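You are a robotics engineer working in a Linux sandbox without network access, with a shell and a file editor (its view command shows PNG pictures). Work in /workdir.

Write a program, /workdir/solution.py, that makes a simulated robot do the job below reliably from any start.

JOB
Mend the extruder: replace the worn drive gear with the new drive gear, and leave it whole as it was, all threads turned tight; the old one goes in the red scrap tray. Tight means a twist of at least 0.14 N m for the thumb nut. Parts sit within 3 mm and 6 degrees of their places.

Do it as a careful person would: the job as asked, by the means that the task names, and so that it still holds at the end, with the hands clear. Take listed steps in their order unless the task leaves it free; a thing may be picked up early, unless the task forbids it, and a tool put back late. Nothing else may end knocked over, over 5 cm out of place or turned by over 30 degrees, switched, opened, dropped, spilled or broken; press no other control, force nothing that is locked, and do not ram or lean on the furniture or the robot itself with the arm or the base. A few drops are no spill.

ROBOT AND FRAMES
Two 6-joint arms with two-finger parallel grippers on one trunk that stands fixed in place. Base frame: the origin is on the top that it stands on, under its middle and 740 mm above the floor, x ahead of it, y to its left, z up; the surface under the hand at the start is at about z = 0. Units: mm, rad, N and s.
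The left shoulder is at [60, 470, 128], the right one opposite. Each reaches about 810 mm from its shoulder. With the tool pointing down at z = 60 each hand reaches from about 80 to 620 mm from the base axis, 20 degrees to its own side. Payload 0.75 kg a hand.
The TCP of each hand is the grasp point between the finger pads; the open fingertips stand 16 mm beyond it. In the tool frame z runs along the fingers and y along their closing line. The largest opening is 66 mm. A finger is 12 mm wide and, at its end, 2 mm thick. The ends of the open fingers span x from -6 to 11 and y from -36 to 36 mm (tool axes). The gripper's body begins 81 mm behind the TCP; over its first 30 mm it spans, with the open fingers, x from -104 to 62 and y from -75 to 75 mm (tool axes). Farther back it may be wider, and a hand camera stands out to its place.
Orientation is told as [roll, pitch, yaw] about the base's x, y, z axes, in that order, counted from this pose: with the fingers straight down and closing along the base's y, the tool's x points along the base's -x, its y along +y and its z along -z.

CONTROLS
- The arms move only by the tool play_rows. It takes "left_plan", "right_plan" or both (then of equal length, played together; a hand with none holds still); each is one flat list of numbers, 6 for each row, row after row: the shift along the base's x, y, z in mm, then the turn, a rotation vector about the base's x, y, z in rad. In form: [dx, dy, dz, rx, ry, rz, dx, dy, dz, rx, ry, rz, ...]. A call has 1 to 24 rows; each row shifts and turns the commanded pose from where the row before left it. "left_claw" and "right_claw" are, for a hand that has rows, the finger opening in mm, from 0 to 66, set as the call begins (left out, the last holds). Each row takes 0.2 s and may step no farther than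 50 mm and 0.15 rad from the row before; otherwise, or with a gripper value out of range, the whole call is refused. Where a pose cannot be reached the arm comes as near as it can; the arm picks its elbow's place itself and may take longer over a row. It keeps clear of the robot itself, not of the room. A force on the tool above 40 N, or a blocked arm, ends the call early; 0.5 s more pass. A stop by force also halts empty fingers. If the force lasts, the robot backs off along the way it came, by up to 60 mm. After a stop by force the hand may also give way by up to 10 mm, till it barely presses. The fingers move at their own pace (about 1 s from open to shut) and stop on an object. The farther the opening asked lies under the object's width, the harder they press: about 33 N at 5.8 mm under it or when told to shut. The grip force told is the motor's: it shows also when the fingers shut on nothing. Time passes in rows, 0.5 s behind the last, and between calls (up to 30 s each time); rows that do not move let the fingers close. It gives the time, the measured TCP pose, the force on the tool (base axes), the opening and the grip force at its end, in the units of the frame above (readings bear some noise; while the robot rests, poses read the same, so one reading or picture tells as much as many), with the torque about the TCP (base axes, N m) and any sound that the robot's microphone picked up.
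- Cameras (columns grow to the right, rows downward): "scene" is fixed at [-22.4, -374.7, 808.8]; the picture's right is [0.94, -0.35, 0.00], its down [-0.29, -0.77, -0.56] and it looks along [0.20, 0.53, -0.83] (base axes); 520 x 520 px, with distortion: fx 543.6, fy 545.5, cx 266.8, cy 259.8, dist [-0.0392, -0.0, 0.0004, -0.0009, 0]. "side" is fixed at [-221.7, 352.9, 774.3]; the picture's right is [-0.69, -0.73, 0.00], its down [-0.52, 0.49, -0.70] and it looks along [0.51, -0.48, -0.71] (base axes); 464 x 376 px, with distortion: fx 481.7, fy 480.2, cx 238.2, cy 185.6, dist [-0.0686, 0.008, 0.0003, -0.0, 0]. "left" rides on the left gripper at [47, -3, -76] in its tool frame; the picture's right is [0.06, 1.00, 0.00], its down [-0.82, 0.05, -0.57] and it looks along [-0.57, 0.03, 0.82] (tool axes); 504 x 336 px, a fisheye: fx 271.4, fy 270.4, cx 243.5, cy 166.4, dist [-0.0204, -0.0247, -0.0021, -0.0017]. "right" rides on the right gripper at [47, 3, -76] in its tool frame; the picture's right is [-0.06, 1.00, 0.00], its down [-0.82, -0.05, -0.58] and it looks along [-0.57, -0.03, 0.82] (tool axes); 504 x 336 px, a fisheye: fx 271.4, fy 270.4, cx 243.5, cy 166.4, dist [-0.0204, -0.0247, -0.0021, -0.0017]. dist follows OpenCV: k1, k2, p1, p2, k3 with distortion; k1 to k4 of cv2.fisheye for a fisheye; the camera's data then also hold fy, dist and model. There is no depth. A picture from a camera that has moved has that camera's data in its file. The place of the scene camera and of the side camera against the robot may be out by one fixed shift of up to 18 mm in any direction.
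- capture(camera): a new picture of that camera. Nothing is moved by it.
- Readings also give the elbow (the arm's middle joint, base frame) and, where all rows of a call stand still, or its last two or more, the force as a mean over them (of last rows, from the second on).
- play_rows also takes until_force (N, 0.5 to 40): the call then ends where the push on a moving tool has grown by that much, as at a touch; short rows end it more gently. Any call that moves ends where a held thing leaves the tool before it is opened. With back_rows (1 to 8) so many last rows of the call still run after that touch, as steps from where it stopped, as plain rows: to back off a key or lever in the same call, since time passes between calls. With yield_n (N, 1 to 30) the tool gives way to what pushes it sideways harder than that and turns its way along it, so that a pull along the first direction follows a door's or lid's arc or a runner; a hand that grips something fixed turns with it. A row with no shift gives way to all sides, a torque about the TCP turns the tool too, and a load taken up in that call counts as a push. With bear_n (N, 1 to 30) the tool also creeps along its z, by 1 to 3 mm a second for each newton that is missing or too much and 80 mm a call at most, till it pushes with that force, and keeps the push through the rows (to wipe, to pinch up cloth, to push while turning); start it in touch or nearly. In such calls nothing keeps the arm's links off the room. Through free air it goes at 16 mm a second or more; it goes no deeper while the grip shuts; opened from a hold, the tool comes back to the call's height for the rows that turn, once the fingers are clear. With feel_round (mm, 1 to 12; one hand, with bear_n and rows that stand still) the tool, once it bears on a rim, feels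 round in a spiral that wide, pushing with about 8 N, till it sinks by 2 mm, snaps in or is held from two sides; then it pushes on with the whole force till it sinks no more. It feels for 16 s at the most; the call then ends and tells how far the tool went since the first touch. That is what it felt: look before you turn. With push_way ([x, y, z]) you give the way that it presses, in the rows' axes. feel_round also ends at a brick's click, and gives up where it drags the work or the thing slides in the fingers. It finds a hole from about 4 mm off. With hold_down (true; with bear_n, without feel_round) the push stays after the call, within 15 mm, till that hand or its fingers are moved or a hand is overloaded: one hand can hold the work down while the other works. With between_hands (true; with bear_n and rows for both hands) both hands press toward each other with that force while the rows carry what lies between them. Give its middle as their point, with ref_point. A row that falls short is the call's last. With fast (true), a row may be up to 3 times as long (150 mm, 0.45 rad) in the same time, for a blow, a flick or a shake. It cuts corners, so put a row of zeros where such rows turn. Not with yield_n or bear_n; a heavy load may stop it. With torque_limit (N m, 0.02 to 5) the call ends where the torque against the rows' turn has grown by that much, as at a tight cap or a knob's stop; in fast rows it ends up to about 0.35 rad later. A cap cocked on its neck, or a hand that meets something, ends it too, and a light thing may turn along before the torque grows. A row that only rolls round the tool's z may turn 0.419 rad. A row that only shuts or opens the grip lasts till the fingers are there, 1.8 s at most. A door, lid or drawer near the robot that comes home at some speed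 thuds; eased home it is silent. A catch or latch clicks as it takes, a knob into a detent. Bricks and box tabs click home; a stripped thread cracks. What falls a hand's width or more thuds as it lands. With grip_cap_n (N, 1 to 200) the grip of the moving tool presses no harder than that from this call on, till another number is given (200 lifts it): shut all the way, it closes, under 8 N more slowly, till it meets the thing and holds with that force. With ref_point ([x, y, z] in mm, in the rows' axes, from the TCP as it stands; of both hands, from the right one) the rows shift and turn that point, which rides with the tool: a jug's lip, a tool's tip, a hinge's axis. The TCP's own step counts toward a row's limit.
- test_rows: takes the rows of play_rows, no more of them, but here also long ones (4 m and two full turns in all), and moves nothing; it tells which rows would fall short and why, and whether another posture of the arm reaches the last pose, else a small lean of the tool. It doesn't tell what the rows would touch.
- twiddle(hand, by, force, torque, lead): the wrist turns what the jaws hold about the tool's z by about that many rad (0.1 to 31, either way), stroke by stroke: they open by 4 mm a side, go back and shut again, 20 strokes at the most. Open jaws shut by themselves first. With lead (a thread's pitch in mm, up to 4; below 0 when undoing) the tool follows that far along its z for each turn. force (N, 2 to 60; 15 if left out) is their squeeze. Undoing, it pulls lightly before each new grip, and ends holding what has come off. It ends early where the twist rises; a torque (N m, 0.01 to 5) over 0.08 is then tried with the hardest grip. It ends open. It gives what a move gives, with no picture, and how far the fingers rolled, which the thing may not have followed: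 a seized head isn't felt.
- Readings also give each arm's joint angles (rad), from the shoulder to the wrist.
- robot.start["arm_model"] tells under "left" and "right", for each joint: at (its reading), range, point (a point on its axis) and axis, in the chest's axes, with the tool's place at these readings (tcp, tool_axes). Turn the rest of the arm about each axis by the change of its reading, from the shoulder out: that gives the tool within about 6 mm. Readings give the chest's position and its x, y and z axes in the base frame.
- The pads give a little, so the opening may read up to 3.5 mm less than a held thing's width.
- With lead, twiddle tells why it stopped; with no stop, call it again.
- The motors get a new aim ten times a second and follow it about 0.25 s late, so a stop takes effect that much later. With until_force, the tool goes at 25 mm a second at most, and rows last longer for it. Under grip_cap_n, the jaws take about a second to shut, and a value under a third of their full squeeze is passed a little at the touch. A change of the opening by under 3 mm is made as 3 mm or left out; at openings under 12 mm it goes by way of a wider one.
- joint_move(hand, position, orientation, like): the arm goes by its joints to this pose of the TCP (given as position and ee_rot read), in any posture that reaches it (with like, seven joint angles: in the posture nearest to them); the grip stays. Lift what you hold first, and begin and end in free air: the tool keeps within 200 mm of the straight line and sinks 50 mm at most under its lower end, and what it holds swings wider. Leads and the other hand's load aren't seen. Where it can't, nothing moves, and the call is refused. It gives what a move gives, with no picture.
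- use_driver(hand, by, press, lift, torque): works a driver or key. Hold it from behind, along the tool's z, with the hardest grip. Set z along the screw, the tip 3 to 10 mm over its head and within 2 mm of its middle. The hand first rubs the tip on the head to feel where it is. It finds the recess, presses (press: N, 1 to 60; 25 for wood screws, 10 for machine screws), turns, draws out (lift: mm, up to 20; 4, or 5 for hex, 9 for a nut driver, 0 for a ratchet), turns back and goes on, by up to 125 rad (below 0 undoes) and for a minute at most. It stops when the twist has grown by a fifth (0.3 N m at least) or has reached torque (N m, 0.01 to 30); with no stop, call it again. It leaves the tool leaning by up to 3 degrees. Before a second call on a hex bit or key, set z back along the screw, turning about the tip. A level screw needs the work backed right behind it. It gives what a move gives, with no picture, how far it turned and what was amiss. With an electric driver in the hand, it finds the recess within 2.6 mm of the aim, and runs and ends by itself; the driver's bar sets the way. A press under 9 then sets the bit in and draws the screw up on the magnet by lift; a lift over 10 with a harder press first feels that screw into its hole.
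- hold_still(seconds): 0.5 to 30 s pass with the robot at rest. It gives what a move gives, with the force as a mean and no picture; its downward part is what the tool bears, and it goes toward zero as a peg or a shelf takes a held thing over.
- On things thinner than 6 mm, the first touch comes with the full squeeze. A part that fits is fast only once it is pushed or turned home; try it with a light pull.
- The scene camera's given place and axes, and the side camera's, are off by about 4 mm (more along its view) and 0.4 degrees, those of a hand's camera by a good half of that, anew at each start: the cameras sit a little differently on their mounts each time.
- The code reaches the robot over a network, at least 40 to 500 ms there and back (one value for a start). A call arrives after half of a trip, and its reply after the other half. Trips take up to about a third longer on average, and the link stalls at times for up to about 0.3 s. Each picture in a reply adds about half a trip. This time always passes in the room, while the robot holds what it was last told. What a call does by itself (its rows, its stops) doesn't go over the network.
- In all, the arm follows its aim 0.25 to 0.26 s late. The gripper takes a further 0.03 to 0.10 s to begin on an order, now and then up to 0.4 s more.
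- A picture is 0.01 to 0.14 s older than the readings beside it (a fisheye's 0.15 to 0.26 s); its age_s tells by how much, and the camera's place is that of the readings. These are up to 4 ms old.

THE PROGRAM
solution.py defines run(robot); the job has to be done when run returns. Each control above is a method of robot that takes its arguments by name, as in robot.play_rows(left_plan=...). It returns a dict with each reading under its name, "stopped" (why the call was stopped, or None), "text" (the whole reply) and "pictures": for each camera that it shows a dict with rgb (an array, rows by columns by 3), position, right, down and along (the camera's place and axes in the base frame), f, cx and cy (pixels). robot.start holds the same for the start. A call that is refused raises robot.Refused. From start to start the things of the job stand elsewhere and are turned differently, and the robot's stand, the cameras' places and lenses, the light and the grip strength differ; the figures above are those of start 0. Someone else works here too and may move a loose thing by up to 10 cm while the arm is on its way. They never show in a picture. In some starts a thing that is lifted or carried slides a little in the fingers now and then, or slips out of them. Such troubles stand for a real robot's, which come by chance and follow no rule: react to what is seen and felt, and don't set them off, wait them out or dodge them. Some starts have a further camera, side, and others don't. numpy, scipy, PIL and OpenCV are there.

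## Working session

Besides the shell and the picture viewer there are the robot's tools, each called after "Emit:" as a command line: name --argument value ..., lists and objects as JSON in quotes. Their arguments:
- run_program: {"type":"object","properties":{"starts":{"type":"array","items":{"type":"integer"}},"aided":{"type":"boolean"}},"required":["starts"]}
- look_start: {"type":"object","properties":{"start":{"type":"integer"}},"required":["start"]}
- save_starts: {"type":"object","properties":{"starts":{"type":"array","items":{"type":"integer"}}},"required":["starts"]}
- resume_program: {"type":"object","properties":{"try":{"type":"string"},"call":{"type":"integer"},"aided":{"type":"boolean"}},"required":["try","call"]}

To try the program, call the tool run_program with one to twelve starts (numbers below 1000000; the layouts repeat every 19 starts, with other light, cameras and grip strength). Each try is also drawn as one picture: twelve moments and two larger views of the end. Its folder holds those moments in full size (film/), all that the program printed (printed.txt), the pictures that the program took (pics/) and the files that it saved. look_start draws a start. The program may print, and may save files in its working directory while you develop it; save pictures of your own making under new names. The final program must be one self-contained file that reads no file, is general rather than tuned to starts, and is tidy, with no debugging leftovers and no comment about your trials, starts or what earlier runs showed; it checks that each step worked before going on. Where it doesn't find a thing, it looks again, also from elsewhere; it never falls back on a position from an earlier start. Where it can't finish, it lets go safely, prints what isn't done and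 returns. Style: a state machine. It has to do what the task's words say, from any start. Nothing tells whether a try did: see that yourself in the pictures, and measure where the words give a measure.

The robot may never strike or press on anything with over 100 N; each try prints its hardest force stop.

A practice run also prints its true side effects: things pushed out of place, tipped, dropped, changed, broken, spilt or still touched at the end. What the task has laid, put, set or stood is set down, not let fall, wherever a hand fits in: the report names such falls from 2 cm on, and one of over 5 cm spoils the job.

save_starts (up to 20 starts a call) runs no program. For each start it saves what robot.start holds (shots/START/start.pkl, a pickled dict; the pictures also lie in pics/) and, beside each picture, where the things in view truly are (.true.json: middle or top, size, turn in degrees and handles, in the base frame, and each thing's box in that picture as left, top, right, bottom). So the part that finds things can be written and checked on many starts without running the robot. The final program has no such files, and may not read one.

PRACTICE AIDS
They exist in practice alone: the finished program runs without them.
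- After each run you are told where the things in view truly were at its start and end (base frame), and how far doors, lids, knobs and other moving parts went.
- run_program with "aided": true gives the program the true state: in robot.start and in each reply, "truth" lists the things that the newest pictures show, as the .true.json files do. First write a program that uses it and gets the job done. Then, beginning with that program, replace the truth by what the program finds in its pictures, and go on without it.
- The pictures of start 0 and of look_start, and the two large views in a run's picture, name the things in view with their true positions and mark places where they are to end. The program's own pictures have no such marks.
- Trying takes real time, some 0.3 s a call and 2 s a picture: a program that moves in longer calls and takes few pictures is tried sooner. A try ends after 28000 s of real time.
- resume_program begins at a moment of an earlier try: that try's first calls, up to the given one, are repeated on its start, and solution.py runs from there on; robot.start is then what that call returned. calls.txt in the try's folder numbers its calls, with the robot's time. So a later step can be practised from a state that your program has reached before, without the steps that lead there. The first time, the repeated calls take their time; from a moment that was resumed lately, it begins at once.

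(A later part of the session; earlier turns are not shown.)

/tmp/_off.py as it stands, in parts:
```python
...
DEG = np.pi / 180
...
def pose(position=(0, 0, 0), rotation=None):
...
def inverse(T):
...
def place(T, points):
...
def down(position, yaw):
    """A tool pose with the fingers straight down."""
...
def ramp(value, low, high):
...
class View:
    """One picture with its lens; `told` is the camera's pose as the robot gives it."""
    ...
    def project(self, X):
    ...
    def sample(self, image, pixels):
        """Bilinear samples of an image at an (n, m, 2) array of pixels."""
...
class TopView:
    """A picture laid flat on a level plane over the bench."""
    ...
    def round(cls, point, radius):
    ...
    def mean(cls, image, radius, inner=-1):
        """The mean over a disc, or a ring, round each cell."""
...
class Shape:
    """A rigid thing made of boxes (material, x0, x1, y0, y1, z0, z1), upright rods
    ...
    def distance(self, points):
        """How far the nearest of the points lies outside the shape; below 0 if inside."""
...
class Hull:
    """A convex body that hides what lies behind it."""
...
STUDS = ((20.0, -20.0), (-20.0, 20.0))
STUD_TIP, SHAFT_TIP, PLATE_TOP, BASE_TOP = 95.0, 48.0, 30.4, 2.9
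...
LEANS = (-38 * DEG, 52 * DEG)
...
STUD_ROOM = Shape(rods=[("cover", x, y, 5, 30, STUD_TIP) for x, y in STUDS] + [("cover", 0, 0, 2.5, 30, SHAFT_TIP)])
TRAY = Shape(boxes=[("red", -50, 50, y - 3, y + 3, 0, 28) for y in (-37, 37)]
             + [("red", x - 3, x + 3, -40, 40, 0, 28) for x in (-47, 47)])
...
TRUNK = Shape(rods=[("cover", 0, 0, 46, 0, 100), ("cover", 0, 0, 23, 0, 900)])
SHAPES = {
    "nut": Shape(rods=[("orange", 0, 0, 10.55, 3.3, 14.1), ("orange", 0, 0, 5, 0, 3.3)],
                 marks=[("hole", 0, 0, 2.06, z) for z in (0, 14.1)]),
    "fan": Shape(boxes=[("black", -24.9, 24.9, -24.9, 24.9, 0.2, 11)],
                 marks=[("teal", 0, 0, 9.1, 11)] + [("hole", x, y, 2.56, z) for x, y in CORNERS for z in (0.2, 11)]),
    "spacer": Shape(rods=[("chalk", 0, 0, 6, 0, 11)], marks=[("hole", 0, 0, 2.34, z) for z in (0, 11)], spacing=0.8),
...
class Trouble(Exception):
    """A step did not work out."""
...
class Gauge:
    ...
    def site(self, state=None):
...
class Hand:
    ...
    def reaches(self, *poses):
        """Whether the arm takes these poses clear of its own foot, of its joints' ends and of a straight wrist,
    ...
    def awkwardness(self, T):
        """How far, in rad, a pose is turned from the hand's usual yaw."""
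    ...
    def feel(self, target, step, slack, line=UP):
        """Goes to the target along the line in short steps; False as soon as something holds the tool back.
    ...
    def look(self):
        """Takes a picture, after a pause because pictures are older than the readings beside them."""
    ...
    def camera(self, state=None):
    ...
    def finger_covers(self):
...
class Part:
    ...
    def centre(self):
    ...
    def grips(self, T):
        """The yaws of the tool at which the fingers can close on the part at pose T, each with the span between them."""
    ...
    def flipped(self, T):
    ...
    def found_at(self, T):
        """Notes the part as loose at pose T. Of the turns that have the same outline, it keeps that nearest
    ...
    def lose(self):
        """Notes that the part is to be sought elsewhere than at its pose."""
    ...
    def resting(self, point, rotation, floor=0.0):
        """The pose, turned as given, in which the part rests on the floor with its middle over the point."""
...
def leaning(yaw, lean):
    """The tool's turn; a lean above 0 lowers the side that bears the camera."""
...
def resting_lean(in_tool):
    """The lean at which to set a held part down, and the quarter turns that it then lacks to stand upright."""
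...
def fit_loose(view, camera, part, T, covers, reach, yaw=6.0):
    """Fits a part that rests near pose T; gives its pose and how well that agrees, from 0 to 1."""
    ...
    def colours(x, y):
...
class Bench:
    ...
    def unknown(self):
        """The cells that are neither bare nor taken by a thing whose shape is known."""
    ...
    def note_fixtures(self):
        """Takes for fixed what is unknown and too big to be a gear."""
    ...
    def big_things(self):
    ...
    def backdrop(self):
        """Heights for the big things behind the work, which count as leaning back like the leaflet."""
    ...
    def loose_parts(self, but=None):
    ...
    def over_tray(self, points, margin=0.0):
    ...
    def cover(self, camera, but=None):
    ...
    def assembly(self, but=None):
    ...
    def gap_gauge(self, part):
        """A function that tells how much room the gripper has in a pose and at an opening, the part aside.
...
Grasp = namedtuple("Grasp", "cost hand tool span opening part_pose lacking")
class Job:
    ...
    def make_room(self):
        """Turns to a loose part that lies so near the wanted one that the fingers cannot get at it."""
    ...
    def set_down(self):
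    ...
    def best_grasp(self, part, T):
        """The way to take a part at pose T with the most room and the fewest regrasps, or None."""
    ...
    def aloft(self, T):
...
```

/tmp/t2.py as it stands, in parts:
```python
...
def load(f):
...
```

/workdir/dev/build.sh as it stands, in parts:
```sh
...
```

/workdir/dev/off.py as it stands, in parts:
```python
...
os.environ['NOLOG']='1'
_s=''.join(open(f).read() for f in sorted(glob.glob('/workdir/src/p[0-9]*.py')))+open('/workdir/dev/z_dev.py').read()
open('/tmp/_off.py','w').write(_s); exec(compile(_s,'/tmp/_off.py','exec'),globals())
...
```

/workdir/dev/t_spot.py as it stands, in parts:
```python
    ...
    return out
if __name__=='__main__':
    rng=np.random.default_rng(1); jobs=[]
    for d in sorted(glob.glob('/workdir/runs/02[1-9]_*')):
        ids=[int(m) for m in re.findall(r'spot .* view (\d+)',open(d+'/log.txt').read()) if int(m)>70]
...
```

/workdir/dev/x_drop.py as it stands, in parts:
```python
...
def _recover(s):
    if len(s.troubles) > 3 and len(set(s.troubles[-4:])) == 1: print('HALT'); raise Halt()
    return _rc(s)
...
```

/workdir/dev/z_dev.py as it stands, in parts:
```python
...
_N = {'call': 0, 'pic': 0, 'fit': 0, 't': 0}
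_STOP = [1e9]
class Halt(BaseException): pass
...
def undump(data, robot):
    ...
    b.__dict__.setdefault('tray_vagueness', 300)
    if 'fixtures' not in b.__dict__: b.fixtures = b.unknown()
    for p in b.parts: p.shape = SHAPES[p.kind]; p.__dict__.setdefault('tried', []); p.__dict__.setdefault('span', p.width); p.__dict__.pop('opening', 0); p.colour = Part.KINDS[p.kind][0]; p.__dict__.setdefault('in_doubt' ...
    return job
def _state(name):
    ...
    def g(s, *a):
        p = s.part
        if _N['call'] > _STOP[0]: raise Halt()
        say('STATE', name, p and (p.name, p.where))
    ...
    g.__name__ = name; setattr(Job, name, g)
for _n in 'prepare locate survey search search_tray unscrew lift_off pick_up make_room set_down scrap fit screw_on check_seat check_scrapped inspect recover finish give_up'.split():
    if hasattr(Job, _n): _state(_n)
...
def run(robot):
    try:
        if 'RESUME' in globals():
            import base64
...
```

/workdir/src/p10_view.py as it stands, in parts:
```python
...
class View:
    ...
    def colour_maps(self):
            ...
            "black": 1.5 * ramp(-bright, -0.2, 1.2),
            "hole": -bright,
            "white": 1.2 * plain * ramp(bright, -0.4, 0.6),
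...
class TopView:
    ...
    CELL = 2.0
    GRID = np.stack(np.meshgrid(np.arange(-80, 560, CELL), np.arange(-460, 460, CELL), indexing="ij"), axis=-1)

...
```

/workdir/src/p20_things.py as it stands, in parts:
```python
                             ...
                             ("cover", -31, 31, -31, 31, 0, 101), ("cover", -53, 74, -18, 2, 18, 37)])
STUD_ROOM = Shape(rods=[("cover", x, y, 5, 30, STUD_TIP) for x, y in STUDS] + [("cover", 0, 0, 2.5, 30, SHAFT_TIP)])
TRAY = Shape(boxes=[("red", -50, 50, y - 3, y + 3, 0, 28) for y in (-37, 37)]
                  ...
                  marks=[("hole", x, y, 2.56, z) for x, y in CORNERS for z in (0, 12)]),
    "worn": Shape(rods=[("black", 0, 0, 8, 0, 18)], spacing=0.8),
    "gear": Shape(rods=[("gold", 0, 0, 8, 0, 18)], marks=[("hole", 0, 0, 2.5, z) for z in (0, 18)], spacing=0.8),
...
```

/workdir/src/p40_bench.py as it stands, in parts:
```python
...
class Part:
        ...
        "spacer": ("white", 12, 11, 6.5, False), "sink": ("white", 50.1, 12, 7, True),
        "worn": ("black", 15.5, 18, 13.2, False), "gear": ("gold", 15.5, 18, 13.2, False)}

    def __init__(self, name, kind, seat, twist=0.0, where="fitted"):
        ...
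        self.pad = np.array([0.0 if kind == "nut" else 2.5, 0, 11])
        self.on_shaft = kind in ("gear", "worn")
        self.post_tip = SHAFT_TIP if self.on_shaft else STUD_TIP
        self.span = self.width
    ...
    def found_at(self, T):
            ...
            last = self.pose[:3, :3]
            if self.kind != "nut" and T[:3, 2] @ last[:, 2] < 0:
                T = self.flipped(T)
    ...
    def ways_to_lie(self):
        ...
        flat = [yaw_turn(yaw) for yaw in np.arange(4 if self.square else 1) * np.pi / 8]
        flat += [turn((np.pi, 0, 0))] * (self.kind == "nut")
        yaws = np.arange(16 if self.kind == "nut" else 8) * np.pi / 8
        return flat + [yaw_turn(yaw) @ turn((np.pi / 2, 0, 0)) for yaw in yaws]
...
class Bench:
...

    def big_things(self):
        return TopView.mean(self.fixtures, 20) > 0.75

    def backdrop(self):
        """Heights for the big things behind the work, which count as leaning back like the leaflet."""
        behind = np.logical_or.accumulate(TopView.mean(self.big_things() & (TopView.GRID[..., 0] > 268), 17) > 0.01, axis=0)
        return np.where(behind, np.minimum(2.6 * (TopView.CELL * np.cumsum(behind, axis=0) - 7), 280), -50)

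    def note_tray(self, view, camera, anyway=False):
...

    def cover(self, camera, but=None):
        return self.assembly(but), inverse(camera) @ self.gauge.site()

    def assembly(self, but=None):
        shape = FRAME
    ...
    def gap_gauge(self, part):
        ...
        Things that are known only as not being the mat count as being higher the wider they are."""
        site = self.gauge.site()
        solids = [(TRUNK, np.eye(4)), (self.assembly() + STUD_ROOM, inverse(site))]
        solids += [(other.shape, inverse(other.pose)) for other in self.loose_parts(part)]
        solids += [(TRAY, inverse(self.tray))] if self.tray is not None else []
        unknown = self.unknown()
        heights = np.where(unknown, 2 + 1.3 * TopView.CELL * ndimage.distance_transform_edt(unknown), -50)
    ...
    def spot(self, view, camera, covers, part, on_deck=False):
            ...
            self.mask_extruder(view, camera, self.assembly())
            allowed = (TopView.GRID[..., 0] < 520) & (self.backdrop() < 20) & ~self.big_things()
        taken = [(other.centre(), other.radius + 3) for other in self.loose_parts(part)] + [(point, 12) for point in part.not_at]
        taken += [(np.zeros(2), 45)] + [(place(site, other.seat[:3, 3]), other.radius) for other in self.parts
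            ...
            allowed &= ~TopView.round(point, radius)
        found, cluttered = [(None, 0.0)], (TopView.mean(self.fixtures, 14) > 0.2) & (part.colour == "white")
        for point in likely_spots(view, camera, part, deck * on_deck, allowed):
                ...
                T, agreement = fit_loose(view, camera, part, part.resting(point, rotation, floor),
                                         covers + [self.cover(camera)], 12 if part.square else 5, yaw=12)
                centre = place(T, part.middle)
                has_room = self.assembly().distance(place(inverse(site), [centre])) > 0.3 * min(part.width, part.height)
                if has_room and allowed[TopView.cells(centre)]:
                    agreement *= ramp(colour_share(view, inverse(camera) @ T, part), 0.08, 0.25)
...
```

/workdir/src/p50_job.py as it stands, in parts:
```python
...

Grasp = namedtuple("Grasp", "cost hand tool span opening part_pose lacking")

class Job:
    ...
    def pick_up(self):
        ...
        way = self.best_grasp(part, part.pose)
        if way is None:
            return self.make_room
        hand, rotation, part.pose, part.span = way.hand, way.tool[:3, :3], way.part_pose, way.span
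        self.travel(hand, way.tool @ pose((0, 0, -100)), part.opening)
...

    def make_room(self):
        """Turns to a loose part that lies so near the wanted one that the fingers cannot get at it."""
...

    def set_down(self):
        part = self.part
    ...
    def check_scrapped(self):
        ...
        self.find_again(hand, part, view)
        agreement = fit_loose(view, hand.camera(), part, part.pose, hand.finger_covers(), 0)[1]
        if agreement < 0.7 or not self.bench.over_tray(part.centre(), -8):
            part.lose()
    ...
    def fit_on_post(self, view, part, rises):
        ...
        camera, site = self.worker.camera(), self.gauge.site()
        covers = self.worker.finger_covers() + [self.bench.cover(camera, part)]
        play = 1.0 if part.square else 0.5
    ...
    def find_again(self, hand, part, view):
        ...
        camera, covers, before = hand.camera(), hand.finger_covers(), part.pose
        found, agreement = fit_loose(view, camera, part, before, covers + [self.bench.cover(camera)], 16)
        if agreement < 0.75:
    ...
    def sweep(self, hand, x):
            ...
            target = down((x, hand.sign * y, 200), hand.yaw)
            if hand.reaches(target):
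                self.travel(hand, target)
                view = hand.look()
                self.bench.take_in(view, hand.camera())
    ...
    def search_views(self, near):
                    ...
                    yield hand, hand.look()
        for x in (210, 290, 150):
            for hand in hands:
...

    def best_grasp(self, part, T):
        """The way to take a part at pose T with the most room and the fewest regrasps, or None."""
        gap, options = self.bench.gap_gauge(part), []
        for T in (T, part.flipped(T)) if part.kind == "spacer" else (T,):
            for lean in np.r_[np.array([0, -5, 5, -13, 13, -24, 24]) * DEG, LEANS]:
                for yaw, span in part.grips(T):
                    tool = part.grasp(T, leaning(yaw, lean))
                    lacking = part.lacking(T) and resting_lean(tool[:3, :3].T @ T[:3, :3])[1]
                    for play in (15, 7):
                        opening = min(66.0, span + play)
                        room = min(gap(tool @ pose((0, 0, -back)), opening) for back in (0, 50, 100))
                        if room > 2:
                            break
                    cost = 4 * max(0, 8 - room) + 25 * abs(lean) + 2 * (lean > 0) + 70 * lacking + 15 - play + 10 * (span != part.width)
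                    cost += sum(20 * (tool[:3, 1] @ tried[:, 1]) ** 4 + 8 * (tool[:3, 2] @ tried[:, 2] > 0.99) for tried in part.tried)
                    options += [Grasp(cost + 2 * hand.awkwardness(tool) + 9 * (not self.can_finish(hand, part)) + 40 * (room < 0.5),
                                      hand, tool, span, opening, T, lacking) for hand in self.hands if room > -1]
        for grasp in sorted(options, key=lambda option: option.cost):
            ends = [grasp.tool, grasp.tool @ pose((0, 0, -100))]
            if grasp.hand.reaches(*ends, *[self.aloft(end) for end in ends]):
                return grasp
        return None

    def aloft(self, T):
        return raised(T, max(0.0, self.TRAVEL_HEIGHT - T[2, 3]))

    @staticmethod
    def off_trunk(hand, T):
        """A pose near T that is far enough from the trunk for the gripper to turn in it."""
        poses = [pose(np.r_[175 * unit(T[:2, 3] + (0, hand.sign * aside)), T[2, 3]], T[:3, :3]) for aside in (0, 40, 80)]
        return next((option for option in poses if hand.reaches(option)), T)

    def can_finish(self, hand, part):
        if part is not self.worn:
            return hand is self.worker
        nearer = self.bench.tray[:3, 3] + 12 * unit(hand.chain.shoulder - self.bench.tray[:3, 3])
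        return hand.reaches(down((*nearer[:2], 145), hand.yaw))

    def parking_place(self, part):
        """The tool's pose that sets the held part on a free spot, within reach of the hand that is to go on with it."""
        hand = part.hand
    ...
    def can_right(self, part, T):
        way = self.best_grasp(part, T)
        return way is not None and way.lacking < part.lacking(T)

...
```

View /tmp/v.png

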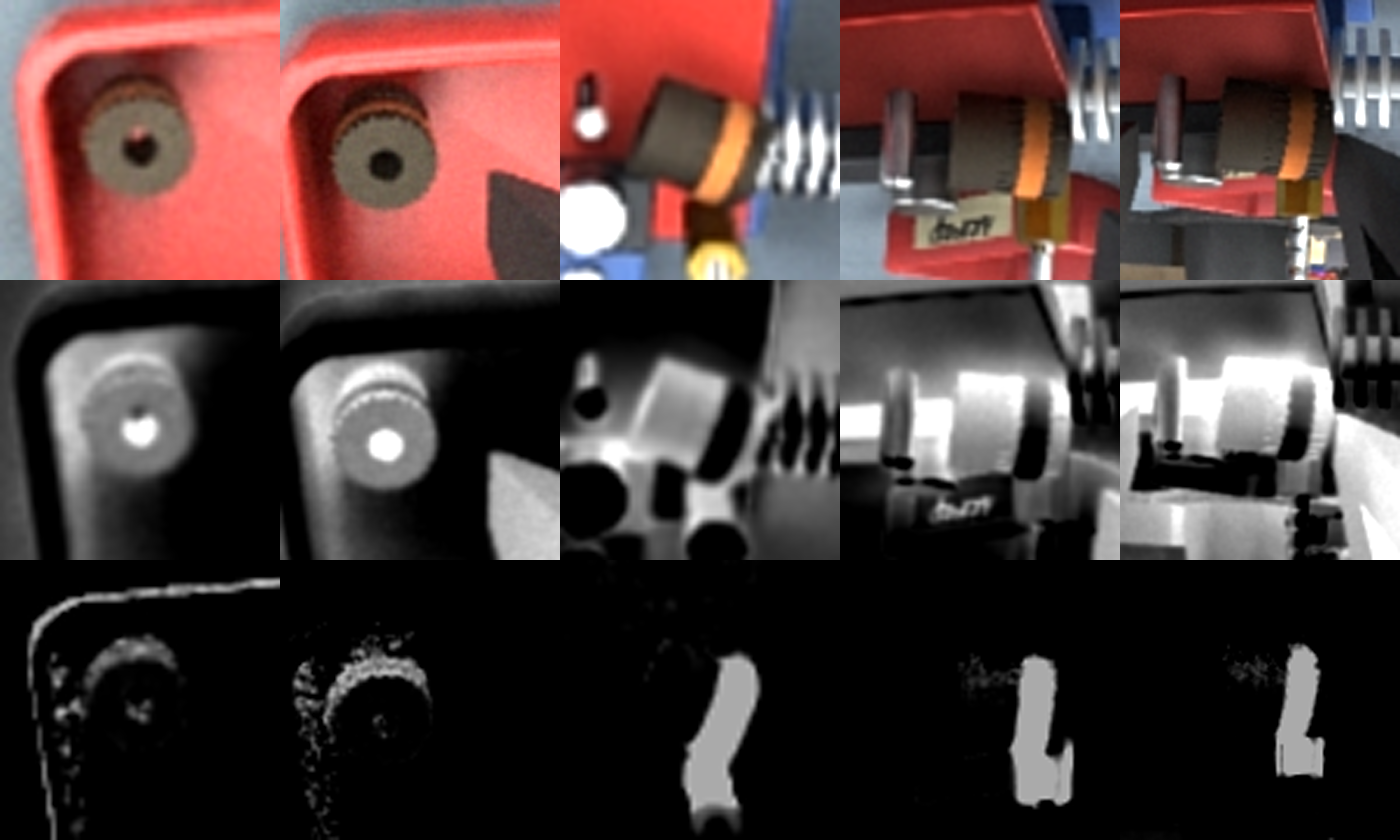

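```bash
cd /workdir; export OMP_NUM_THREADS=1; cat > /tmp/t.py <<'E'
import sys; sys.path.insert(0,'/workdir/dev')
from off import *
def lv(d,i):
    p=pickle.load(open('%s/v%04d.pkl'%(d,i),'rb')); p['rgb']=cv2.imdecode(p['rgb'],1); return View(p)
def fits(d):
    f=open(d+'/fits.pkl','rb')
    while True:
        try: yield pickle.load(f)
        except EOFError: return
prof=[]; zs=np.arange(0.5,18,0.5)
for d in sorted(glob.glob('/workdir/runs/03[023]_*')):
    for i,name,sh,exp,prior,reach,cov,piv,seen,ag in fits(d):
        if name=='worn' and ag>0.85 and np.linalg.norm(seen[:3,3])<125:
            V=lv(d,i); eye=inverse(seen)[:3,3]; a=np.arctan2(eye[1],eye[0])+np.array([-.3,0,.3])
            P=np.array([[(8*np.cos(t),8*np.sin(t),z) for t in a] for z in zs]); px=V.project(place(seen,P.reshape(-1,3))).reshape(len(zs),3,2)
            prof.append(V.sample(V.colours['orange'],px).mean(1))
            L=np.log(V.smooth+10); top=V.sample(L,V.project(place(seen,[(5*np.cos(t),5*np.sin(t),18) for t in range(6)]))[None])[0].mean(0)-V.mat
            side=V.sample(L,px[6:16]).mean((0,1))-V.mat
            print(d[-12:],i,'top',top.round(2),'side',side.round(2),'mat',(V.mat-V.mat[1]).round(2)[[0,2]]) if len(prof)%4==0 else 0
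print(len(prof)); print(np.c_[zs,np.median(prof,0)][16:].T.round(2))
E
python3 /tmp/t.py
```

```text
030_start103 519 top [-0.67 -0.86 -1.07] side [-0.86 -1.01 -1.17] mat [-0.02  0.04]
030_start105 473 top [-0.5  -0.68 -0.89] side [-0.91 -1.05 -1.19] mat [-0.13  0.08]
030_start106 496 top [-0.82 -1.02 -1.24] side [-0.94 -1.08 -1.23] mat [-0.1   0.06]
030_start106 616 top [-0.86 -1.06 -1.27] side [-0.9  -1.04 -1.18] mat [-0.1   0.05]
030_start106 710 top [-0.84 -1.03 -1.25] side [-0.95 -1.1  -1.24] mat [-0.1   0.05]
030_start106 804 top [-0.85 -1.05 -1.27] side [-0.98 -1.11 -1.25] mat [-0.1   0.05]
030_start106 905 top [-0.85 -1.05 -1.27] side [-0.92 -1.05 -1.21] mat [-0.1   0.06]
030_start106 978 top [-0.86 -1.06 -1.28] side [-1.02 -1.16 -1.29] mat [-0.1   0.05]
030_start106 1068 top [-0.85 -1.04 -1.26] side [-0.99 -1.12 -1.26] mat [-0.1   0.05]
030_start106 1172 top [-0.85 -1.04 -1.26] side [-0.94 -1.07 -1.21] mat [-0.1   0.06]
030_start106 1259 top [-0.83 -1.03 -1.25] side [-0.95 -1.09 -1.24] mat [-0.1   0.06]
030_start106 1336 top [-0.81 -1.01 -1.23] side [-1.04 -1.19 -1.33] mat [-0.1   0.05]
030_start106 1428 top [-0.84 -1.05 -1.27] side [-0.92 -1.07 -1.21] mat [-0.09  0.05]
030_start106 1530 top [-0.85 -1.05 -1.26] side [-0.94 -1.08 -1.21] mat [-0.1   0.05]
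030_start106 1633 top [-0.9  -1.09 -1.31] side [-1.   -1.15 -1.31] mat [-0.09  0.05]
030_start106 1685 top [-0.85 -1.05 -1.26] side [-1.01 -1.15 -1.3 ] mat [-0.1   0.05]
030_start106 1763 top [-0.83 -1.03 -1.24] side [-0.96 -1.1  -1.24] mat [-0.1   0.05]
030_start106 1825 top [-0.91 -1.11 -1.33] side [-1.02 -1.17 -1.31] mat [-0.09  0.05]
030_start106 1908 top [-0.82 -1.02 -1.24] side [-0.97 -1.1  -1.23] mat [-0.1   0.05]
030_start107 450 top [-0.63 -0.81 -1.01] side [-0.5  -1.18 -1.41] mat [-0.1   0.06]
030_start110 468 top [-0.26 -0.45 -0.66] side [-1.09 -1.29 -1.45] mat [-0.09  0.05]
/030_start37 469 top [-0.76 -0.95 -1.16] side [-0.69 -1.39 -1.61] mat [-0.04  0.03]
032_start113 420 top [-0.8  -0.97 -1.16] side [-0.75 -0.88 -1.01] mat [-0.08  0.07]
032_start114 474 top [-0.71 -0.9  -1.13] side [-0.5  -1.22 -1.45] mat [-0.01  0.04]
032_start119 440 top [-0.69 -0.88 -1.07] side [-0.72 -0.89 -1.01] mat [-0.07  0.06]
032_start119 485 top [-0.55 -0.73 -0.92] side [-0.33 -0.57 -0.69] mat [-0.07  0.07]
032_start119 521 top [-0.88 -1.08 -1.29] side [-1.02 -1.15 -1.28] mat [-0.08  0.07]
032_start120 472 top [-0.84 -1.03 -1.25] side [-0.64 -1.37 -1.6 ] mat [-0.09  0.06]
033_start113 468 top [-0.75 -0.94 -1.14] side [-0.73 -1.09 -1.26] mat [-0.07  0.07]
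033_start118 665 top [-1.43 -1.68 -1.93] side [ 0.14 -0.41 -0.94] mat [-0.09  0.09]
033_start120 467 top [-0.62 -0.81 -1.  ] side [-1.09 -1.24 -1.36] mat [-0.1   0.06]
033_start122 489 top [-0.69 -0.88 -1.08] side [-0.71 -0.85 -0.99] mat [-0.08  0.08]
033_start123 452 top [-0.71 -0.9  -1.11] side [-0.89 -1.08 -1.2 ] mat [-0.09  0.05]
033_start124 465 top [-0.6  -0.78 -0.97] side [-0.7  -1.02 -1.19] mat [-0.09  0.09]
033_start125 507 top [-0.55 -0.75 -0.97] side [-1.27 -1.42 -1.56] mat [-0.07  0.05]
033_start125 563 top [-0.93 -1.15 -1.37] side [-1.1  -1.22 -1.35] mat [-0.07  0.04]
033_start125 615 top [-0.59 -0.79 -1.01] side [-1.31 -1.46 -1.61] mat [-0.07  0.05]
033_start125 660 top [-1.   -1.21 -1.45] side [-1.14 -1.25 -1.36] mat [-0.07  0.05]
033_start125 700 top [-0.94 -1.16 -1.39] side [-1.16 -1.28 -1.4 ] mat [-0.07  0.04]
033_start125 757 top [-0.6  -0.8  -1.01] side [-1.27 -1.44 -1.59] mat [-0.07  0.05]
033_start125 809 top [-0.99 -1.2  -1.43] side [-1.15 -1.27 -1.39] mat [-0.07  0.04]
033_start125 867 top [-0.62 -0.82 -1.04] side [-1.34 -1.5  -1.63] mat [-0.07  0.05]
033_start125 910 top [-0.93 -1.14 -1.36] side [-1.07 -1.19 -1.32] mat [-0.07  0.05]
033_start125 977 top [-0.97 -1.19 -1.41] side [-1.1  -1.22 -1.35] mat [-0.07  0.04]
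033_start125 1037 top [-0.61 -0.81 -1.03] side [-1.33 -1.5  -1.65] mat [-0.07  0.05]
033_start125 1080 top [-0.97 -1.19 -1.43] side [-1.09 -1.2  -1.33] mat [-0.07  0.04]
033_start125 1138 top [-0.65 -0.85 -1.08] side [-1.29 -1.45 -1.59] mat [-0.07  0.05]
033_start125 1180 top [-0.98 -1.21 -1.43] side [-1.08 -1.2  -1.31] mat [-0.07  0.04]
033_start125 1218 top [-0.99 -1.21 -1.44] side [-1.16 -1.28 -1.4 ] mat [-0.07  0.04]
033_start125 1269 top [-0.57 -0.76 -0.98] side [-1.26 -1.4  -1.55] mat [-0.07  0.05]
033_start125 1318 top [-0.9  -1.11 -1.33] side [-1.13 -1.25 -1.38] mat [-0.07  0.04]
033_start125 1371 top [-0.63 -0.83 -1.05] side [-1.22 -1.38 -1.52] mat [-0.07  0.05]
033_start125 1419 top [-0.95 -1.16 -1.38] side [-1.1  -1.23 -1.36] mat [-0.07  0.04]
033_start125 1472 top [-0.62 -0.82 -1.04] side [-1.29 -1.45 -1.6 ] mat [-0.07  0.05]
033_start125 1524 top [-0.97 -1.19 -1.42] side [-1.12 -1.26 -1.38] mat [-0.07  0.04]
033_start125 1576 top [-0.59 -0.79 -1.01] side [-1.29 -1.43 -1.58] mat [-0.07  0.05]
033_start125 1648 top [-0.62 -0.82 -1.04] side [-1.33 -1.48 -1.63] mat [-0.07  0.05]
033_start125 1697 top [-0.95 -1.15 -1.38] side [-1.17 -1.28 -1.41] mat [-0.07  0.04]
033_start125 1750 top [-0.57 -0.77 -0.99] side [-1.29 -1.45 -1.59] mat [-0.07  0.05]
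033_start125 1800 top [-0.93 -1.14 -1.37] side [-1.12 -1.25 -1.37] mat [-0.07  0.04]
033_start125 1862 top [-0.98 -1.2  -1.43] side [-1.15 -1.26 -1.37] mat [-0.07  0.05]
033_start125 1922 top [-0.61 -0.81 -1.02] side [-1.35 -1.5  -1.65] mat [-0.07  0.05]
033_start125 1975 top [-0.9  -1.1  -1.32] side [-1.09 -1.22 -1.35] mat [-0.07  0.04]
033_start125 2029 top [-0.6  -0.79 -1.01] side [-1.24 -1.39 -1.55] mat [-0.07  0.05]
033_start125 2072 top [-0.93 -1.14 -1.39] side [-1.08 -1.2  -1.32] mat [-0.07  0.04]
033_start125 2113 top [-0.96 -1.17 -1.4 ] side [-1.15 -1.27 -1.4 ] mat [-0.07  0.04]
033_start125 2169 top [-0.61 -0.81 -1.03] side [-1.22 -1.38 -1.53] mat [-0.07  0.05]
033_start125 2213 top [-0.96 -1.18 -1.41] side [-1.14 -1.27 -1.39] mat [-0.07  0.04]
033_start125 2254 top [-0.99 -1.19 -1.43] side [-1.16 -1.28 -1.4 ] mat [-0.07  0.04]
033_start125 2308 top [-0.63 -0.83 -1.04] side [-1.38 -1.54 -1.67] mat [-0.07  0.05]
033_start125 2359 top [-0.99 -1.21 -1.44] side [-1.09 -1.22 -1.35] mat [-0.07  0.04]
033_start125 2416 top [-0.62 -0.83 -1.04] side [-1.31 -1.46 -1.6 ] mat [-0.07  0.05]
033_start125 2458 top [-1.02 -1.24 -1.46] side [-1.08 -1.2  -1.33] mat [-0.07  0.04]
033_start125 2519 top [-0.65 -0.85 -1.07] side [-1.3  -1.45 -1.6 ] mat [-0.07  0.05]
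033_start125 2575 top [-0.97 -1.18 -1.4 ] side [-1.17 -1.29 -1.4 ] mat [-0.07  0.04]
033_start125 2641 top [-1.04 -1.25 -1.49] side [-1.02 -1.15 -1.28] mat [-0.07  0.05]
033_start125 2684 top [-0.93 -1.14 -1.37] side [-1.19 -1.32 -1.45] mat [-0.07  0.04]
033_start125 2789 top [-1.02 -1.24 -1.48] side [-1.15 -1.26 -1.38] mat [-0.07  0.05]
033_start125 2832 top [-1.   -1.21 -1.45] side [-1.16 -1.28 -1.4 ] mat [-0.07  0.04]
033_start125 2885 top [-0.61 -0.82 -1.02] side [-1.29 -1.45 -1.58] mat [-0.07  0.05]
033_start125 2928 top [-0.95 -1.15 -1.39] side [-1.15 -1.27 -1.39] mat [-0.07  0.04]
033_start125 2967 top [-0.94 -1.15 -1.39] side [-1.16 -1.29 -1.42] mat [-0.07  0.04]
033_start125 3032 top [-0.99 -1.2  -1.43] side [-1.12 -1.24 -1.36] mat [-0.07  0.05]
033_start125 3072 top [-0.91 -1.12 -1.35] side [-1.1  -1.23 -1.36] mat [-0.07  0.04]
033_start125 3143 top [-0.97 -1.18 -1.42] side [-1.12 -1.23 -1.35] mat [-0.07  0.04]
033_start125 3183 top [-0.95 -1.16 -1.38] side [-1.14 -1.25 -1.38] mat [-0.07  0.04]
033_start125 3247 top [-0.9  -1.1  -1.32] side [-1.1  -1.23 -1.35] mat [-0.07  0.04]
033_start125 3290 top [-0.98 -1.19 -1.41] side [-1.07 -1.19 -1.32] mat [-0.07  0.04]
033_start125 3357 top [-0.96 -1.17 -1.4 ] side [-1.11 -1.23 -1.34] mat [-0.07  0.05]
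033_start125 3398 top [-0.98 -1.19 -1.42] side [-1.16 -1.27 -1.4 ] mat [-0.07  0.04]
033_start125 3468 top [-0.95 -1.16 -1.39] side [-1.13 -1.27 -1.39] mat [-0.07  0.04]
033_start125 3526 top [-0.62 -0.83 -1.04] side [-1.28 -1.44 -1.58] mat [-0.07  0.05]
033_start125 3576 top [-0.93 -1.14 -1.37] side [-1.12 -1.25 -1.37] mat [-0.07  0.04]
033_start125 3629 top [-0.6  -0.8  -1.02] side [-1.29 -1.44 -1.57] mat [-0.07  0.05]
033_start125 3676 top [-0.98 -1.2  -1.42] side [-1.05 -1.16 -1.28] mat [-0.07  0.04]
033_start125 3749 top [-1.07 -1.29 -1.53] side [-1.15 -1.26 -1.38] mat [-0.07  0.05]
033_start125 3821 top [-1.   -1.22 -1.47] side [-1.13 -1.26 -1.37] mat [-0.07  0.05]
033_start125 3859 top [-0.96 -1.18 -1.41] side [-1.12 -1.23 -1.36] mat [-0.07  0.04]
033_start125 3924 top [-0.95 -1.16 -1.39] side [-1.06 -1.18 -1.3 ] mat [-0.07  0.04]
033_start125 3982 top [-0.58 -0.78 -0.99] side [-1.27 -1.42 -1.55] mat [-0.07  0.05]
033_start125 4031 top [-0.96 -1.17 -1.4 ] side [-1.08 -1.2  -1.32] mat [-0.07  0.05]
033_start125 4075 top [-0.95 -1.16 -1.4 ] side [-1.15 -1.26 -1.38] mat [-0.07  0.04]
033_start125 4128 top [-0.62 -0.82 -1.04] side [-1.29 -1.45 -1.6 ] mat [-0.07  0.05]
033_start125 4183 top [-0.93 -1.14 -1.37] side [-1.13 -1.28 -1.4 ] mat [-0.07  0.04]
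033_start125 4236 top [-0.6  -0.81 -1.03] side [-1.25 -1.41 -1.57] mat [-0.07  0.05]
033_start125 4288 top [-1.   -1.21 -1.44] side [-1.14 -1.26 -1.37] mat [-0.07  0.04]
033_start125 4341 top [-0.61 -0.81 -1.02] side [-1.2  -1.35 -1.49] mat [-0.07  0.05]
033_start125 4392 top [-1.04 -1.26 -1.49] side [-1.13 -1.24 -1.36] mat [-0.07  0.05]
033_start125 4434 top [-1.03 -1.24 -1.49] side [-1.1  -1.24 -1.36] mat [-0.07  0.04]
033_start125 4490 top [-0.59 -0.8  -1.01] side [-1.28 -1.43 -1.58] mat [-0.07  0.05]
033_start125 4559 top [-0.57 -0.77 -0.98] side [-1.28 -1.42 -1.57] mat [-0.07  0.05]
446
[[ 8.5   9.    9.5  10.   10.5  11.   11.5  12.   12.5  13.   13.5  14.   14.5  15.   15.5  16.   16.5  17.   17.5 ]
 [ 0.1   0.3   0.56  0.79  0.94  0.99  1.    1.    1.    1.    1.    1.    1.    1.    0.99  0.92  0.71  0.4   0.14]]
```

```bash
cd /workdir; export OMP_NUM_THREADS=1; cat > /tmp/e.py <<'E'
import sys; sys.path.insert(0,'/workdir/dev')
from ed import *
rep('p10','''            "hole": -bright,''','''            "soot": ramp(-bright, -0.2, 0.6) * ramp(-bluer, 0.03, 0.25) * ramp(bluer, -0.85, -0.55),
            "hole": -bright,''')
rep('p10','np.arange(-80, 560, CELL)','np.arange(-140, 560, CELL)')
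rep('p20','''Shape(rods=[("black", 0, 0, 8, 0, 18)], spacing=0.8)''','''Shape(rods=[("soot", 0, 0, 8, 0, 11), ("orange", 0, 0, 8, 11, 15), ("soot", 0, 0, 8, 15, 18)], spacing=0.8)''')
rep('p40','"worn": ("black", 15.5','"worn": ("soot", 15.5')
rep('p40','''        self.on_shaft = kind in ("gear", "worn")
''','''        self.on_shaft, self.lopsided = kind in ("gear", "worn"), kind in ("nut", "worn")
''')
rep('p40','if self.kind != "nut" and T[:3, 2] @ last[:, 2] < 0:','if not self.lopsided and T[:3, 2] @ last[:, 2] < 0:')
rep('p40','''* (self.kind == "nut")
        yaws = np.arange(16 if self.kind == "nut" else 8)''','''* self.lopsided
        yaws = np.arange(16 if self.lopsided else 8)''')
between('p40','    def big_things(self):','        return np.where(behind','''    def backdrop(self):
        """Heights for the big things behind the work, which count as leaning back like the leaflet."""
        cores = TopView.mean(self.fixtures & (TopView.GRID[..., 0] > 260), 32) > 0.85
        behind = np.logical_or.accumulate(TopView.mean(cores, 29) > 0.004, axis=0)
''')
rep('p40','''            allowed = (TopView.GRID[..., 0] < 520) & (self.backdrop() < 20) & ~self.big_things()
''','''            x, y = np.moveaxis(TopView.GRID, -1, 0)
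            allowed = (x < 520) & ((x > 0) | (np.abs(y) > 200)) & (self.backdrop() < 20) & (TopView.mean(self.fixtures, 24) < 0.8)
''')
rep('p40','''(TopView.mean(self.fixtures, 14) > 0.2) & (part.colour == "white")''','''TopView.mean(self.fixtures, 14) > (0.2 if part.colour == "white" else 0.7)''')
# cramped grasps
rep('p50','"cost hand tool span opening part_pose lacking"','"cost hand tool span opening part_pose lacking room"')
rep('p50','''        if way is None:
            return self.make_room
''','''        if way is None or way.room < -1:
            self.part = self.hindrance(part) or part
            if self.part is not part:
                return self.pick_up
        if way is None:
            return self.leave_in_tray
''')
between('p50','    def make_room(self):','    def set_down(self):','''    def leave_in_tray(self):
        """A part that cannot be grasped may stay where it lies only if it is the worn gear in the tray."""
        part = self.part
        if part is not self.worn or not self.bench.over_tray(part.centre()):
            part.lose()
            raise Trouble("there is no way to grasp the " + part.name)
        hand = next((hand for hand in self.hands if self.can_finish(hand, part)), self.worker)
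        self.travel(hand, down((*part.centre()[:2], self.TRAVEL_HEIGHT), hand.yaw) @ pose((20, 0, 0)))
        return self.check_scrapped

''')
between('p50','    def best_grasp(self, part, T):','    def aloft(','''    def best_grasp(self, part, T):
        """The way to take a part at pose T with the most room and the fewest regrasps, or None.
        Room may be lacking only over the last millimetres, which the hand covers by feel."""
        gap, options = self.bench.gap_gauge(part), []
        leans = np.r_[np.array([0, -5, 5, -13, 13, -24, 24]) * DEG, LEANS]
        for T, lean in product((T, part.flipped(T)) if part.kind == "spacer" else (T,), leans):
            for yaw, span in part.grips(T):
                tool = part.grasp(T, leaning(yaw, lean))
                for play in (15, 7, 5):
                    opening = min(66.0, span + play)
                    room = gap(tool, opening)
                    if room > (2 if play > 7 else -1):
                        break
                if room < -6 or room < -1 and gap(tool @ pose((0, 0, -9)), opening) < 0:
                    continue
                approach = min(gap(tool @ pose((0, 0, -back)), opening) for back in (50, 100))
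                if approach < -1:
                    continue
                room = min(room, approach)
                lacking = part.lacking(T) and resting_lean(tool[:3, :3].T @ T[:3, :3])[1]
                cost = 4 * max(0, 8 - room) + 40 * (room < 0.5) + 200 * (room < -1) + 15 - play
                cost += 25 * abs(lean) + 2 * (lean > 0) + 70 * lacking + 10 * (span != part.width)
                cost += sum(20 * (tool[:3, 1] @ tried[:, 1]) ** 4 + 8 * (tool[:3, 2] @ tried[:, 2] > 0.99) for tried in part.tried)
                options += [Grasp(cost + 2 * hand.awkwardness(tool) + 9 * (not self.can_finish(hand, part)),
                                  hand, tool, span, opening, T, lacking, room) for hand in self.hands]
        for grasp in sorted(options, key=lambda option: option.cost):
            ends = [grasp.tool, grasp.tool @ pose((0, 0, -100))]
            if grasp.hand.reaches(*ends, *[self.aloft(end) for end in ends]):
                return grasp
        return None

    def hindrance(self, part):
        """A loose part that lies close to this one and can be moved away, or None."""
        gaps = {other: np.linalg.norm(other.centre() - part.centre()) - other.radius - part.radius
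                for other in self.bench.loose_parts(part) if other.where == "loose"}
        for other in sorted(gaps, key=gaps.get):
            way = self.best_grasp(other, other.pose) if gaps[other] < 20 else None
            if way is not None and way.room >= -1:
                return other
        return None

''')
rep('p50','return way is not None and way.lacking < part.lacking(T)','return way is not None and way.room >= -1 and way.lacking < part.lacking(T)')
rep('p50','for x in (210, 290, 150):','for x in (210, 290, 150, 30):')
rep('p50','''            if hand.reaches(target):
                self.travel(hand, target)
                view = hand.look()''','''            if np.hypot(x, y) > 150 and hand.reaches(target):
                self.travel(hand, target)
                view = hand.look()''')
rep('dev/z_dev.py','''    if 'fixtures' not in b.__dict__: b.fixtures = b.unknown()
''','''    if 'fixtures' not in b.__dict__: b.fixtures = np.zeros(b.votes.shape, bool); nf = 1
    else: nf = 0
    n = TopView.GRID.shape[0] - b.votes.shape[0]
    b.bare_votes, b.votes, b.fixtures = [np.pad(x, ((n, 0), (0, 0)), 'edge') for x in (b.bare_votes, b.votes, b.fixtures)]
    if nf: b.note_fixtures()
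    for p in b.parts: p.lopsided = p.kind in ('nut', 'worn')
''')
rep('dev/z_dev.py','pick_up make_room','pick_up leave_in_tray')
rep('dev/z_dev.py','_STOP = [1e9]','_STOP = [1700]')
rep('dev/z_dev.py',"if _N['call'] > _STOP[0]: raise Halt()","if _N['call'] > _STOP[0]: print('CAP'); raise Halt()")
rep('dev/x_drop.py',"len(set(s.troubles[-4:])) == 1:","len(set(s.troubles[-3:])) == 1 and 'DROP' not in s.troubles[-1]:")
E
python3 /tmp/e.py; sed -i "s/^if __name__=='__main__':/if __name__=='__main__':/; s|runs/02\[1-9\]_\*|runs/03[0-3]_*|" dev/t_spot.py
cat > /tmp/t.py <<'E'
import sys; sys.path.insert(0,'/workdir/dev')
import off; from off import *
def lv(d,i):
    p=pickle.load(open('%s/v%04d.pkl'%(d,i),'rb')); p['rgb']=cv2.imdecode(p['rgb'],1); return View(p)
def fits(d):
    f=open(d+'/fits.pkl','rb')
    while True:
        try: yield pickle.load(f)
        except EOFError: return
def mk(s):
    if s[0]=='S': return Shape(*s[1:])
    h=Hull.__new__(Hull); h.planes=s[1]; return h
R=[]
for d in sorted(glob.glob('/workdir/runs/030_*')):
    for i,name,sh,exp,prior,reach,cov,piv,seen,ag in list(fits(d)):
        if name=='worn' and i<600:
            f=off._fs(lv(d,i),SHAPES['worn'],exp,prior,reach,[(mk(c),w) for c,w in cov],piv)
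            R.append((reach>0,ag,f.agreement,np.linalg.norm(place(seen,piv)-place(f.seen,piv))))
R=np.array(R)
for k in (0,1): r=R[R[:,0]==k]; print(k,len(r),'old',np.percentile(r[:,1],[0,10,50]),'new',np.percentile(r[:,2],[0,10,50]),'shift',np.percentile(r[:,3],[50,90,100]))
E
python3 /tmp/t.py &
python3 dev/t_spot2.py 033_start126:worn:446,449,452,455,465,566,585,590,698 032_start118:worn:682,805,701,732,774,990 2>&1 | cut -c1-110; wait
```

```text
0 49 old [0.62 0.72 0.84] new [0.48 0.77 0.91] shift [0.1  0.35 0.58]
1 40 old [0.   0.83 0.9 ] new [0.   0.77 0.88] shift [0.1  0.43 2.62]
('worn', '033_start126', 446, True, 0.74, 1, array([ 128., -140.,   13.])) 2.1
('worn', '033_start126', 449, True, 0.73, 2, array([ 128., -140.,   12.])) 5.4
('worn', '033_start126', 452, True, 0.66, 1, array([ 128., -140.,   13.])) 3.8
('worn', '033_start126', 455, True, 0.81, 2, array([ 128., -140.,   13.])) 1.7
('worn', '033_start126', 465, False, 0.6, 2, array([ 129., -141.,   13.])) 3.0
('worn', '033_start126', 566, False, 0.37, 80, array([126., -62.,   9.])) 3.5
('worn', '033_start126', 585, True, 0.71, 1, array([ 128., -140.,   13.])) 2.3
('worn', '033_start126', 590, False, 0.0, 999, None) 0.2
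('worn', '033_start126', 698, False, 0.44, 39, array([ 122., -103.,    8.])) 3.2
('worn', '032_start118', 682, False, 0.95, 3, array([215.,  35.,  12.])) 3.5
('worn', '032_start118', 805, False, 0.82, 6, array([216.,  33.,   9.])) 3.5
('worn', '032_start118', 701, False, 0.64, 999, array([263., -32.,  12.])) 3.7
('worn', '032_start118', 732, False, 0.35, 145, array([297., 158.,   9.])) 3.4
('worn', '032_start118', 774, False, 0.65, 82, array([262., -32.,  11.])) 3.5
('worn', '032_start118', 990, False, 0.26, 144, array([295., 158.,   8.])) 3.4
```

```bash
cd /workdir; export OMP_NUM_THREADS=1; cat > /tmp/e.py <<'E'
import sys; sys.path.insert(0,'/workdir/dev')
from ed import *
between('p40','    def cover(self, camera','    def assembly(','''    def solids(self, but=None):
        """The shapes of the extruder, a part aside, and of the tray, each with its pose."""
        return [(self.assembly(but), self.gauge.site())] + [(TRAY, self.tray)] * (self.tray is not None)

    def covers(self, camera, but=None):
        return [(shape, inverse(camera) @ T) for shape, T in self.solids(but)]

''')
rep('p40','covers + [self.cover(camera)], 12','covers + self.covers(camera), 12')
rep('p40','''                has_room = self.assembly().distance(place(inverse(site), [centre])) > 0.3 * min(part.width, part.height)
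                if has_room and allowed''','''                room = min(shape.distance(place(inverse(at), [centre])) for shape, at in self.solids())
                if room > 0.3 * min(part.width, part.height) and allowed''')
rep('p40','''        site = self.gauge.site()
        solids = [(TRUNK, np.eye(4)), (self.assembly() + STUD_ROOM, inverse(site))]
        solids += [(other.shape, inverse(other.pose)) for other in self.loose_parts(part)]
        solids += [(TRAY, inverse(self.tray))] if self.tray is not None else []
''','''        solids = self.solids() + [(TRUNK, np.eye(4)), (STUD_ROOM, self.gauge.site())]
        solids += [(other.shape, other.pose) for other in self.loose_parts(part)]
        solids = [(shape, inverse(T)) for shape, T in solids]
''')
rep('p50','[self.bench.cover(camera, part)]','self.bench.covers(camera, part)')
rep('p50','[self.bench.cover(camera)]','self.bench.covers(camera)')
rep('p50','''        agreement = fit_loose(view, hand.camera(), part, part.pose, hand.finger_covers(), 0)[1]
        if agreement < 0.7 or''','''        covers = hand.finger_covers() + self.bench.covers(hand.camera())
        if fit_loose(view, hand.camera(), part, part.pose, covers, 0)[1] < self.SURE or''')
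rep('p50',' < self.SURE or not self.bench.over_tray(part.centre(), -8):',' < self.SURE \\\n                or not self.bench.over_tray(part.centre(), -8):')
rep('p20','''Shape(rods=[("cover", x, y, 5, 30, STUD_TIP) for x, y in STUDS] + [''','''Shape(rods=[("cover", x, y, 4, 30, STUD_TIP) for x, y in STUDS] + [''')
E
python3 /tmp/e.py; dev/states.sh 033_start118 425 670; W=130 dev/lg.sh 033_start118 432 435 | grep spot;  W=130 dev/lg.sh 033_start118 494 499 | grep -E "spot|fit|hold"
cat > /tmp/t.py <<'E'
import sys; sys.path.insert(0,'/workdir/dev')
from t_spot import *
d='/workdir/runs/033_start132'
j=loadjob('033_start132',421); p=j.worn; h=j.worker; p.where='lost'; p.pose=None
pk=pickle.load(open(d+'/v0421.pkl','rb')); h,v=hview(j,d,421)
T,ag=off._sp(j.bench,v,h.camera(),h.finger_covers(),p,True); print(place(T,p.middle),T[:3,2],ag,j.gauge.state[:2])
p.found_at(T); t=time.time()
for k in range(3):
    w=j.best_grasp(p,p.pose)
    print(None if w is None else (w.hand.side,round(w.cost),w.tool[:3,1],w.tool[:3,2],w.span,w.opening,round(w.room,1)),time.time()-t)
    if w: p.tried.append(w.tool[:3,:3])
j=undump(open(sorted(glob.glob('/workdir/runs/033_start125/job_04*_set_down.z'))[-1],'rb').read(),None); print(j.part.name,j.tray_place(j.part.hand) is not None)
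j=loadjob('032_start116',999); w=j.best_grasp(j.part,j.part.pose); print(None if w is None else (w.hand.side,round(w.cost),w.tool[:3,1],w.tool[:3,2],w.span,w.opening,round(w.room,1)))
j=loadjob('032_start113',1238); w=j.best_grasp(j.part,j.part.pose); print(None if w is None else (w.hand.side,round(w.cost),w.tool[:3,1],w.tool[:3,2],w.span,w.opening,round(w.room,1)))
j=loadjob('033_start126',465); j.part.pose=j.part.resting((128,-140),np.eye(3),4); w=j.best_grasp(j.part,j.part.pose); print(None if w is None else (w.hand.side,round(w.cost),w.tool[:3,1],w.tool[:3,2],w.span,w.opening,round(w.room,1)))
E
python3 /tmp/t.py &
python3 dev/t_spot2.py 033_start126:worn:446,452,465 032_start118:worn:701,774 2>&1 | cut -c1-110; wait
```

```text
426:scrap worn gear held 429:DROP worn gear [223.75 -14.95 140.8 ] 429:recover worn gear held 432:search worn gear lost 435:pick_up worn gear loose 435:make_room worn gear loose 435:recover worn gear lost 438:search worn gear lost 485:pick_up worn gear loose 492:search worn gear lost 496:pick_up worn gear loose 496:make_room worn gear loose 497:check_scrapped worn gear loose 499:recover worn gear lost 502:search worn gear lost 527:pick_up worn gear loose 532:search worn gear lost 631:pick_up worn gear loose 658:scrap worn gear held 
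435 spot worn gear () view 435 (array([203.8, -1.6, 7.7]), array([0.99, -0.17, 0])) 0.76
496 spot worn gear () view 496 (array([221.1, -5 , 9]), array([0.97, -0.25, 0])) 0.76
499 fit 48 worn ag 0.52 n 135 moved [-2.4 -1.1 -0.8 -0 2.7 -3.6]
499 spot worn gear (np.False_,) view 499 (array([287.2, -49.7, 12]), array([0.8, -0.6, 0])) 0.36
[169.37  71.58  38.44] [ 0.96 -0.29  0.  ] 0.7626055761173313 [153.    76.41]
('right', 299, array([-0.96,  0.29,  0.  ]), array([ 0.,  0., -1.]), 18, 23, np.float64(-1.7)) 1.0577418804168701
('right', 327, array([-0.96,  0.29,  0.  ]), array([ 0.06,  0.22, -0.97]), 18, 23, np.float64(-1.7)) 2.169152021408081
('right', 347, array([-0.96,  0.29,  0.  ]), array([ 0.,  0., -1.]), 18, 23, np.float64(-1.7)) 3.2853128910064697
worn gear True
None
('left', 94, array([-0., -1.,  0.]), array([ 0.62, -0.  , -0.79]), 21.1, 36.1, np.float64(7.0))
('right', 34, array([-0.97,  0.26,  0.  ]), array([ 0.,  0., -1.]), 15.5, 22.5, np.float64(1.6))
('worn', '033_start126', 446, True, 0.72, 1, array([ 128., -140.,   13.])) 1.9
('worn', '033_start126', 452, True, 0.66, 1, array([ 128., -140.,   13.])) 4.0
('worn', '033_start126', 465, False, 0.63, 2, array([ 129., -141.,   13.])) 2.6
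('worn', '032_start118', 701, False, 0.24, 999, array([417., 392.,   8.])) 3.3
('worn', '032_start118', 774, False, 0.38, 419, array([ 33., 413.,   8.])) 3.5
```

```bash
cd /workdir; cat > dev/resume2.sh <<'E'
#!/bin/bash
# resume2.sh run:call:ncalls ... : one build for several resumes, told apart by the robot's time
cd /workdir; echo "RESUMES = {" > /tmp/_resume.py
for a in "$@"; do IFS=: read r c n <<< "$a"; f=$(ls runs/$r/job_$(printf %04d $c)_*.z | tail -1); s=${f##*job_????_}; s=${s%.z}
t=$(grep -m1 "^\[$c " runs/$r/log.txt | awk '{print $2+0}')
echo "$t: ($c, '$s', '$(base64 -w0 $f)', $c + $n)," >> /tmp/_resume.py; echo $f $t; done
echo "}" >> /tmp/_resume.py; dev/build.sh dev /tmp/_resume.py
E
chmod +x dev/resume2.sh; python3 - <<'E'
import sys; sys.path.insert(0,'/workdir/dev')
from ed import *
rep('dev/z_dev.py',"""        if 'RESUME' in globals():""","""        if 'RESUMES' in globals(): globals()['RESUME'] = RESUMES[min(RESUMES, key=lambda t: abs(t - robot.start['t']))]
        if 'RESUME' in globals():""")
E
dev/resume2.sh 033_start132:418:110 033_start126:443:70
```

```text
runs/033_start132/job_0418_search.z 632
runs/033_start126/job_0443_search.z 709
2252 solution.py
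```

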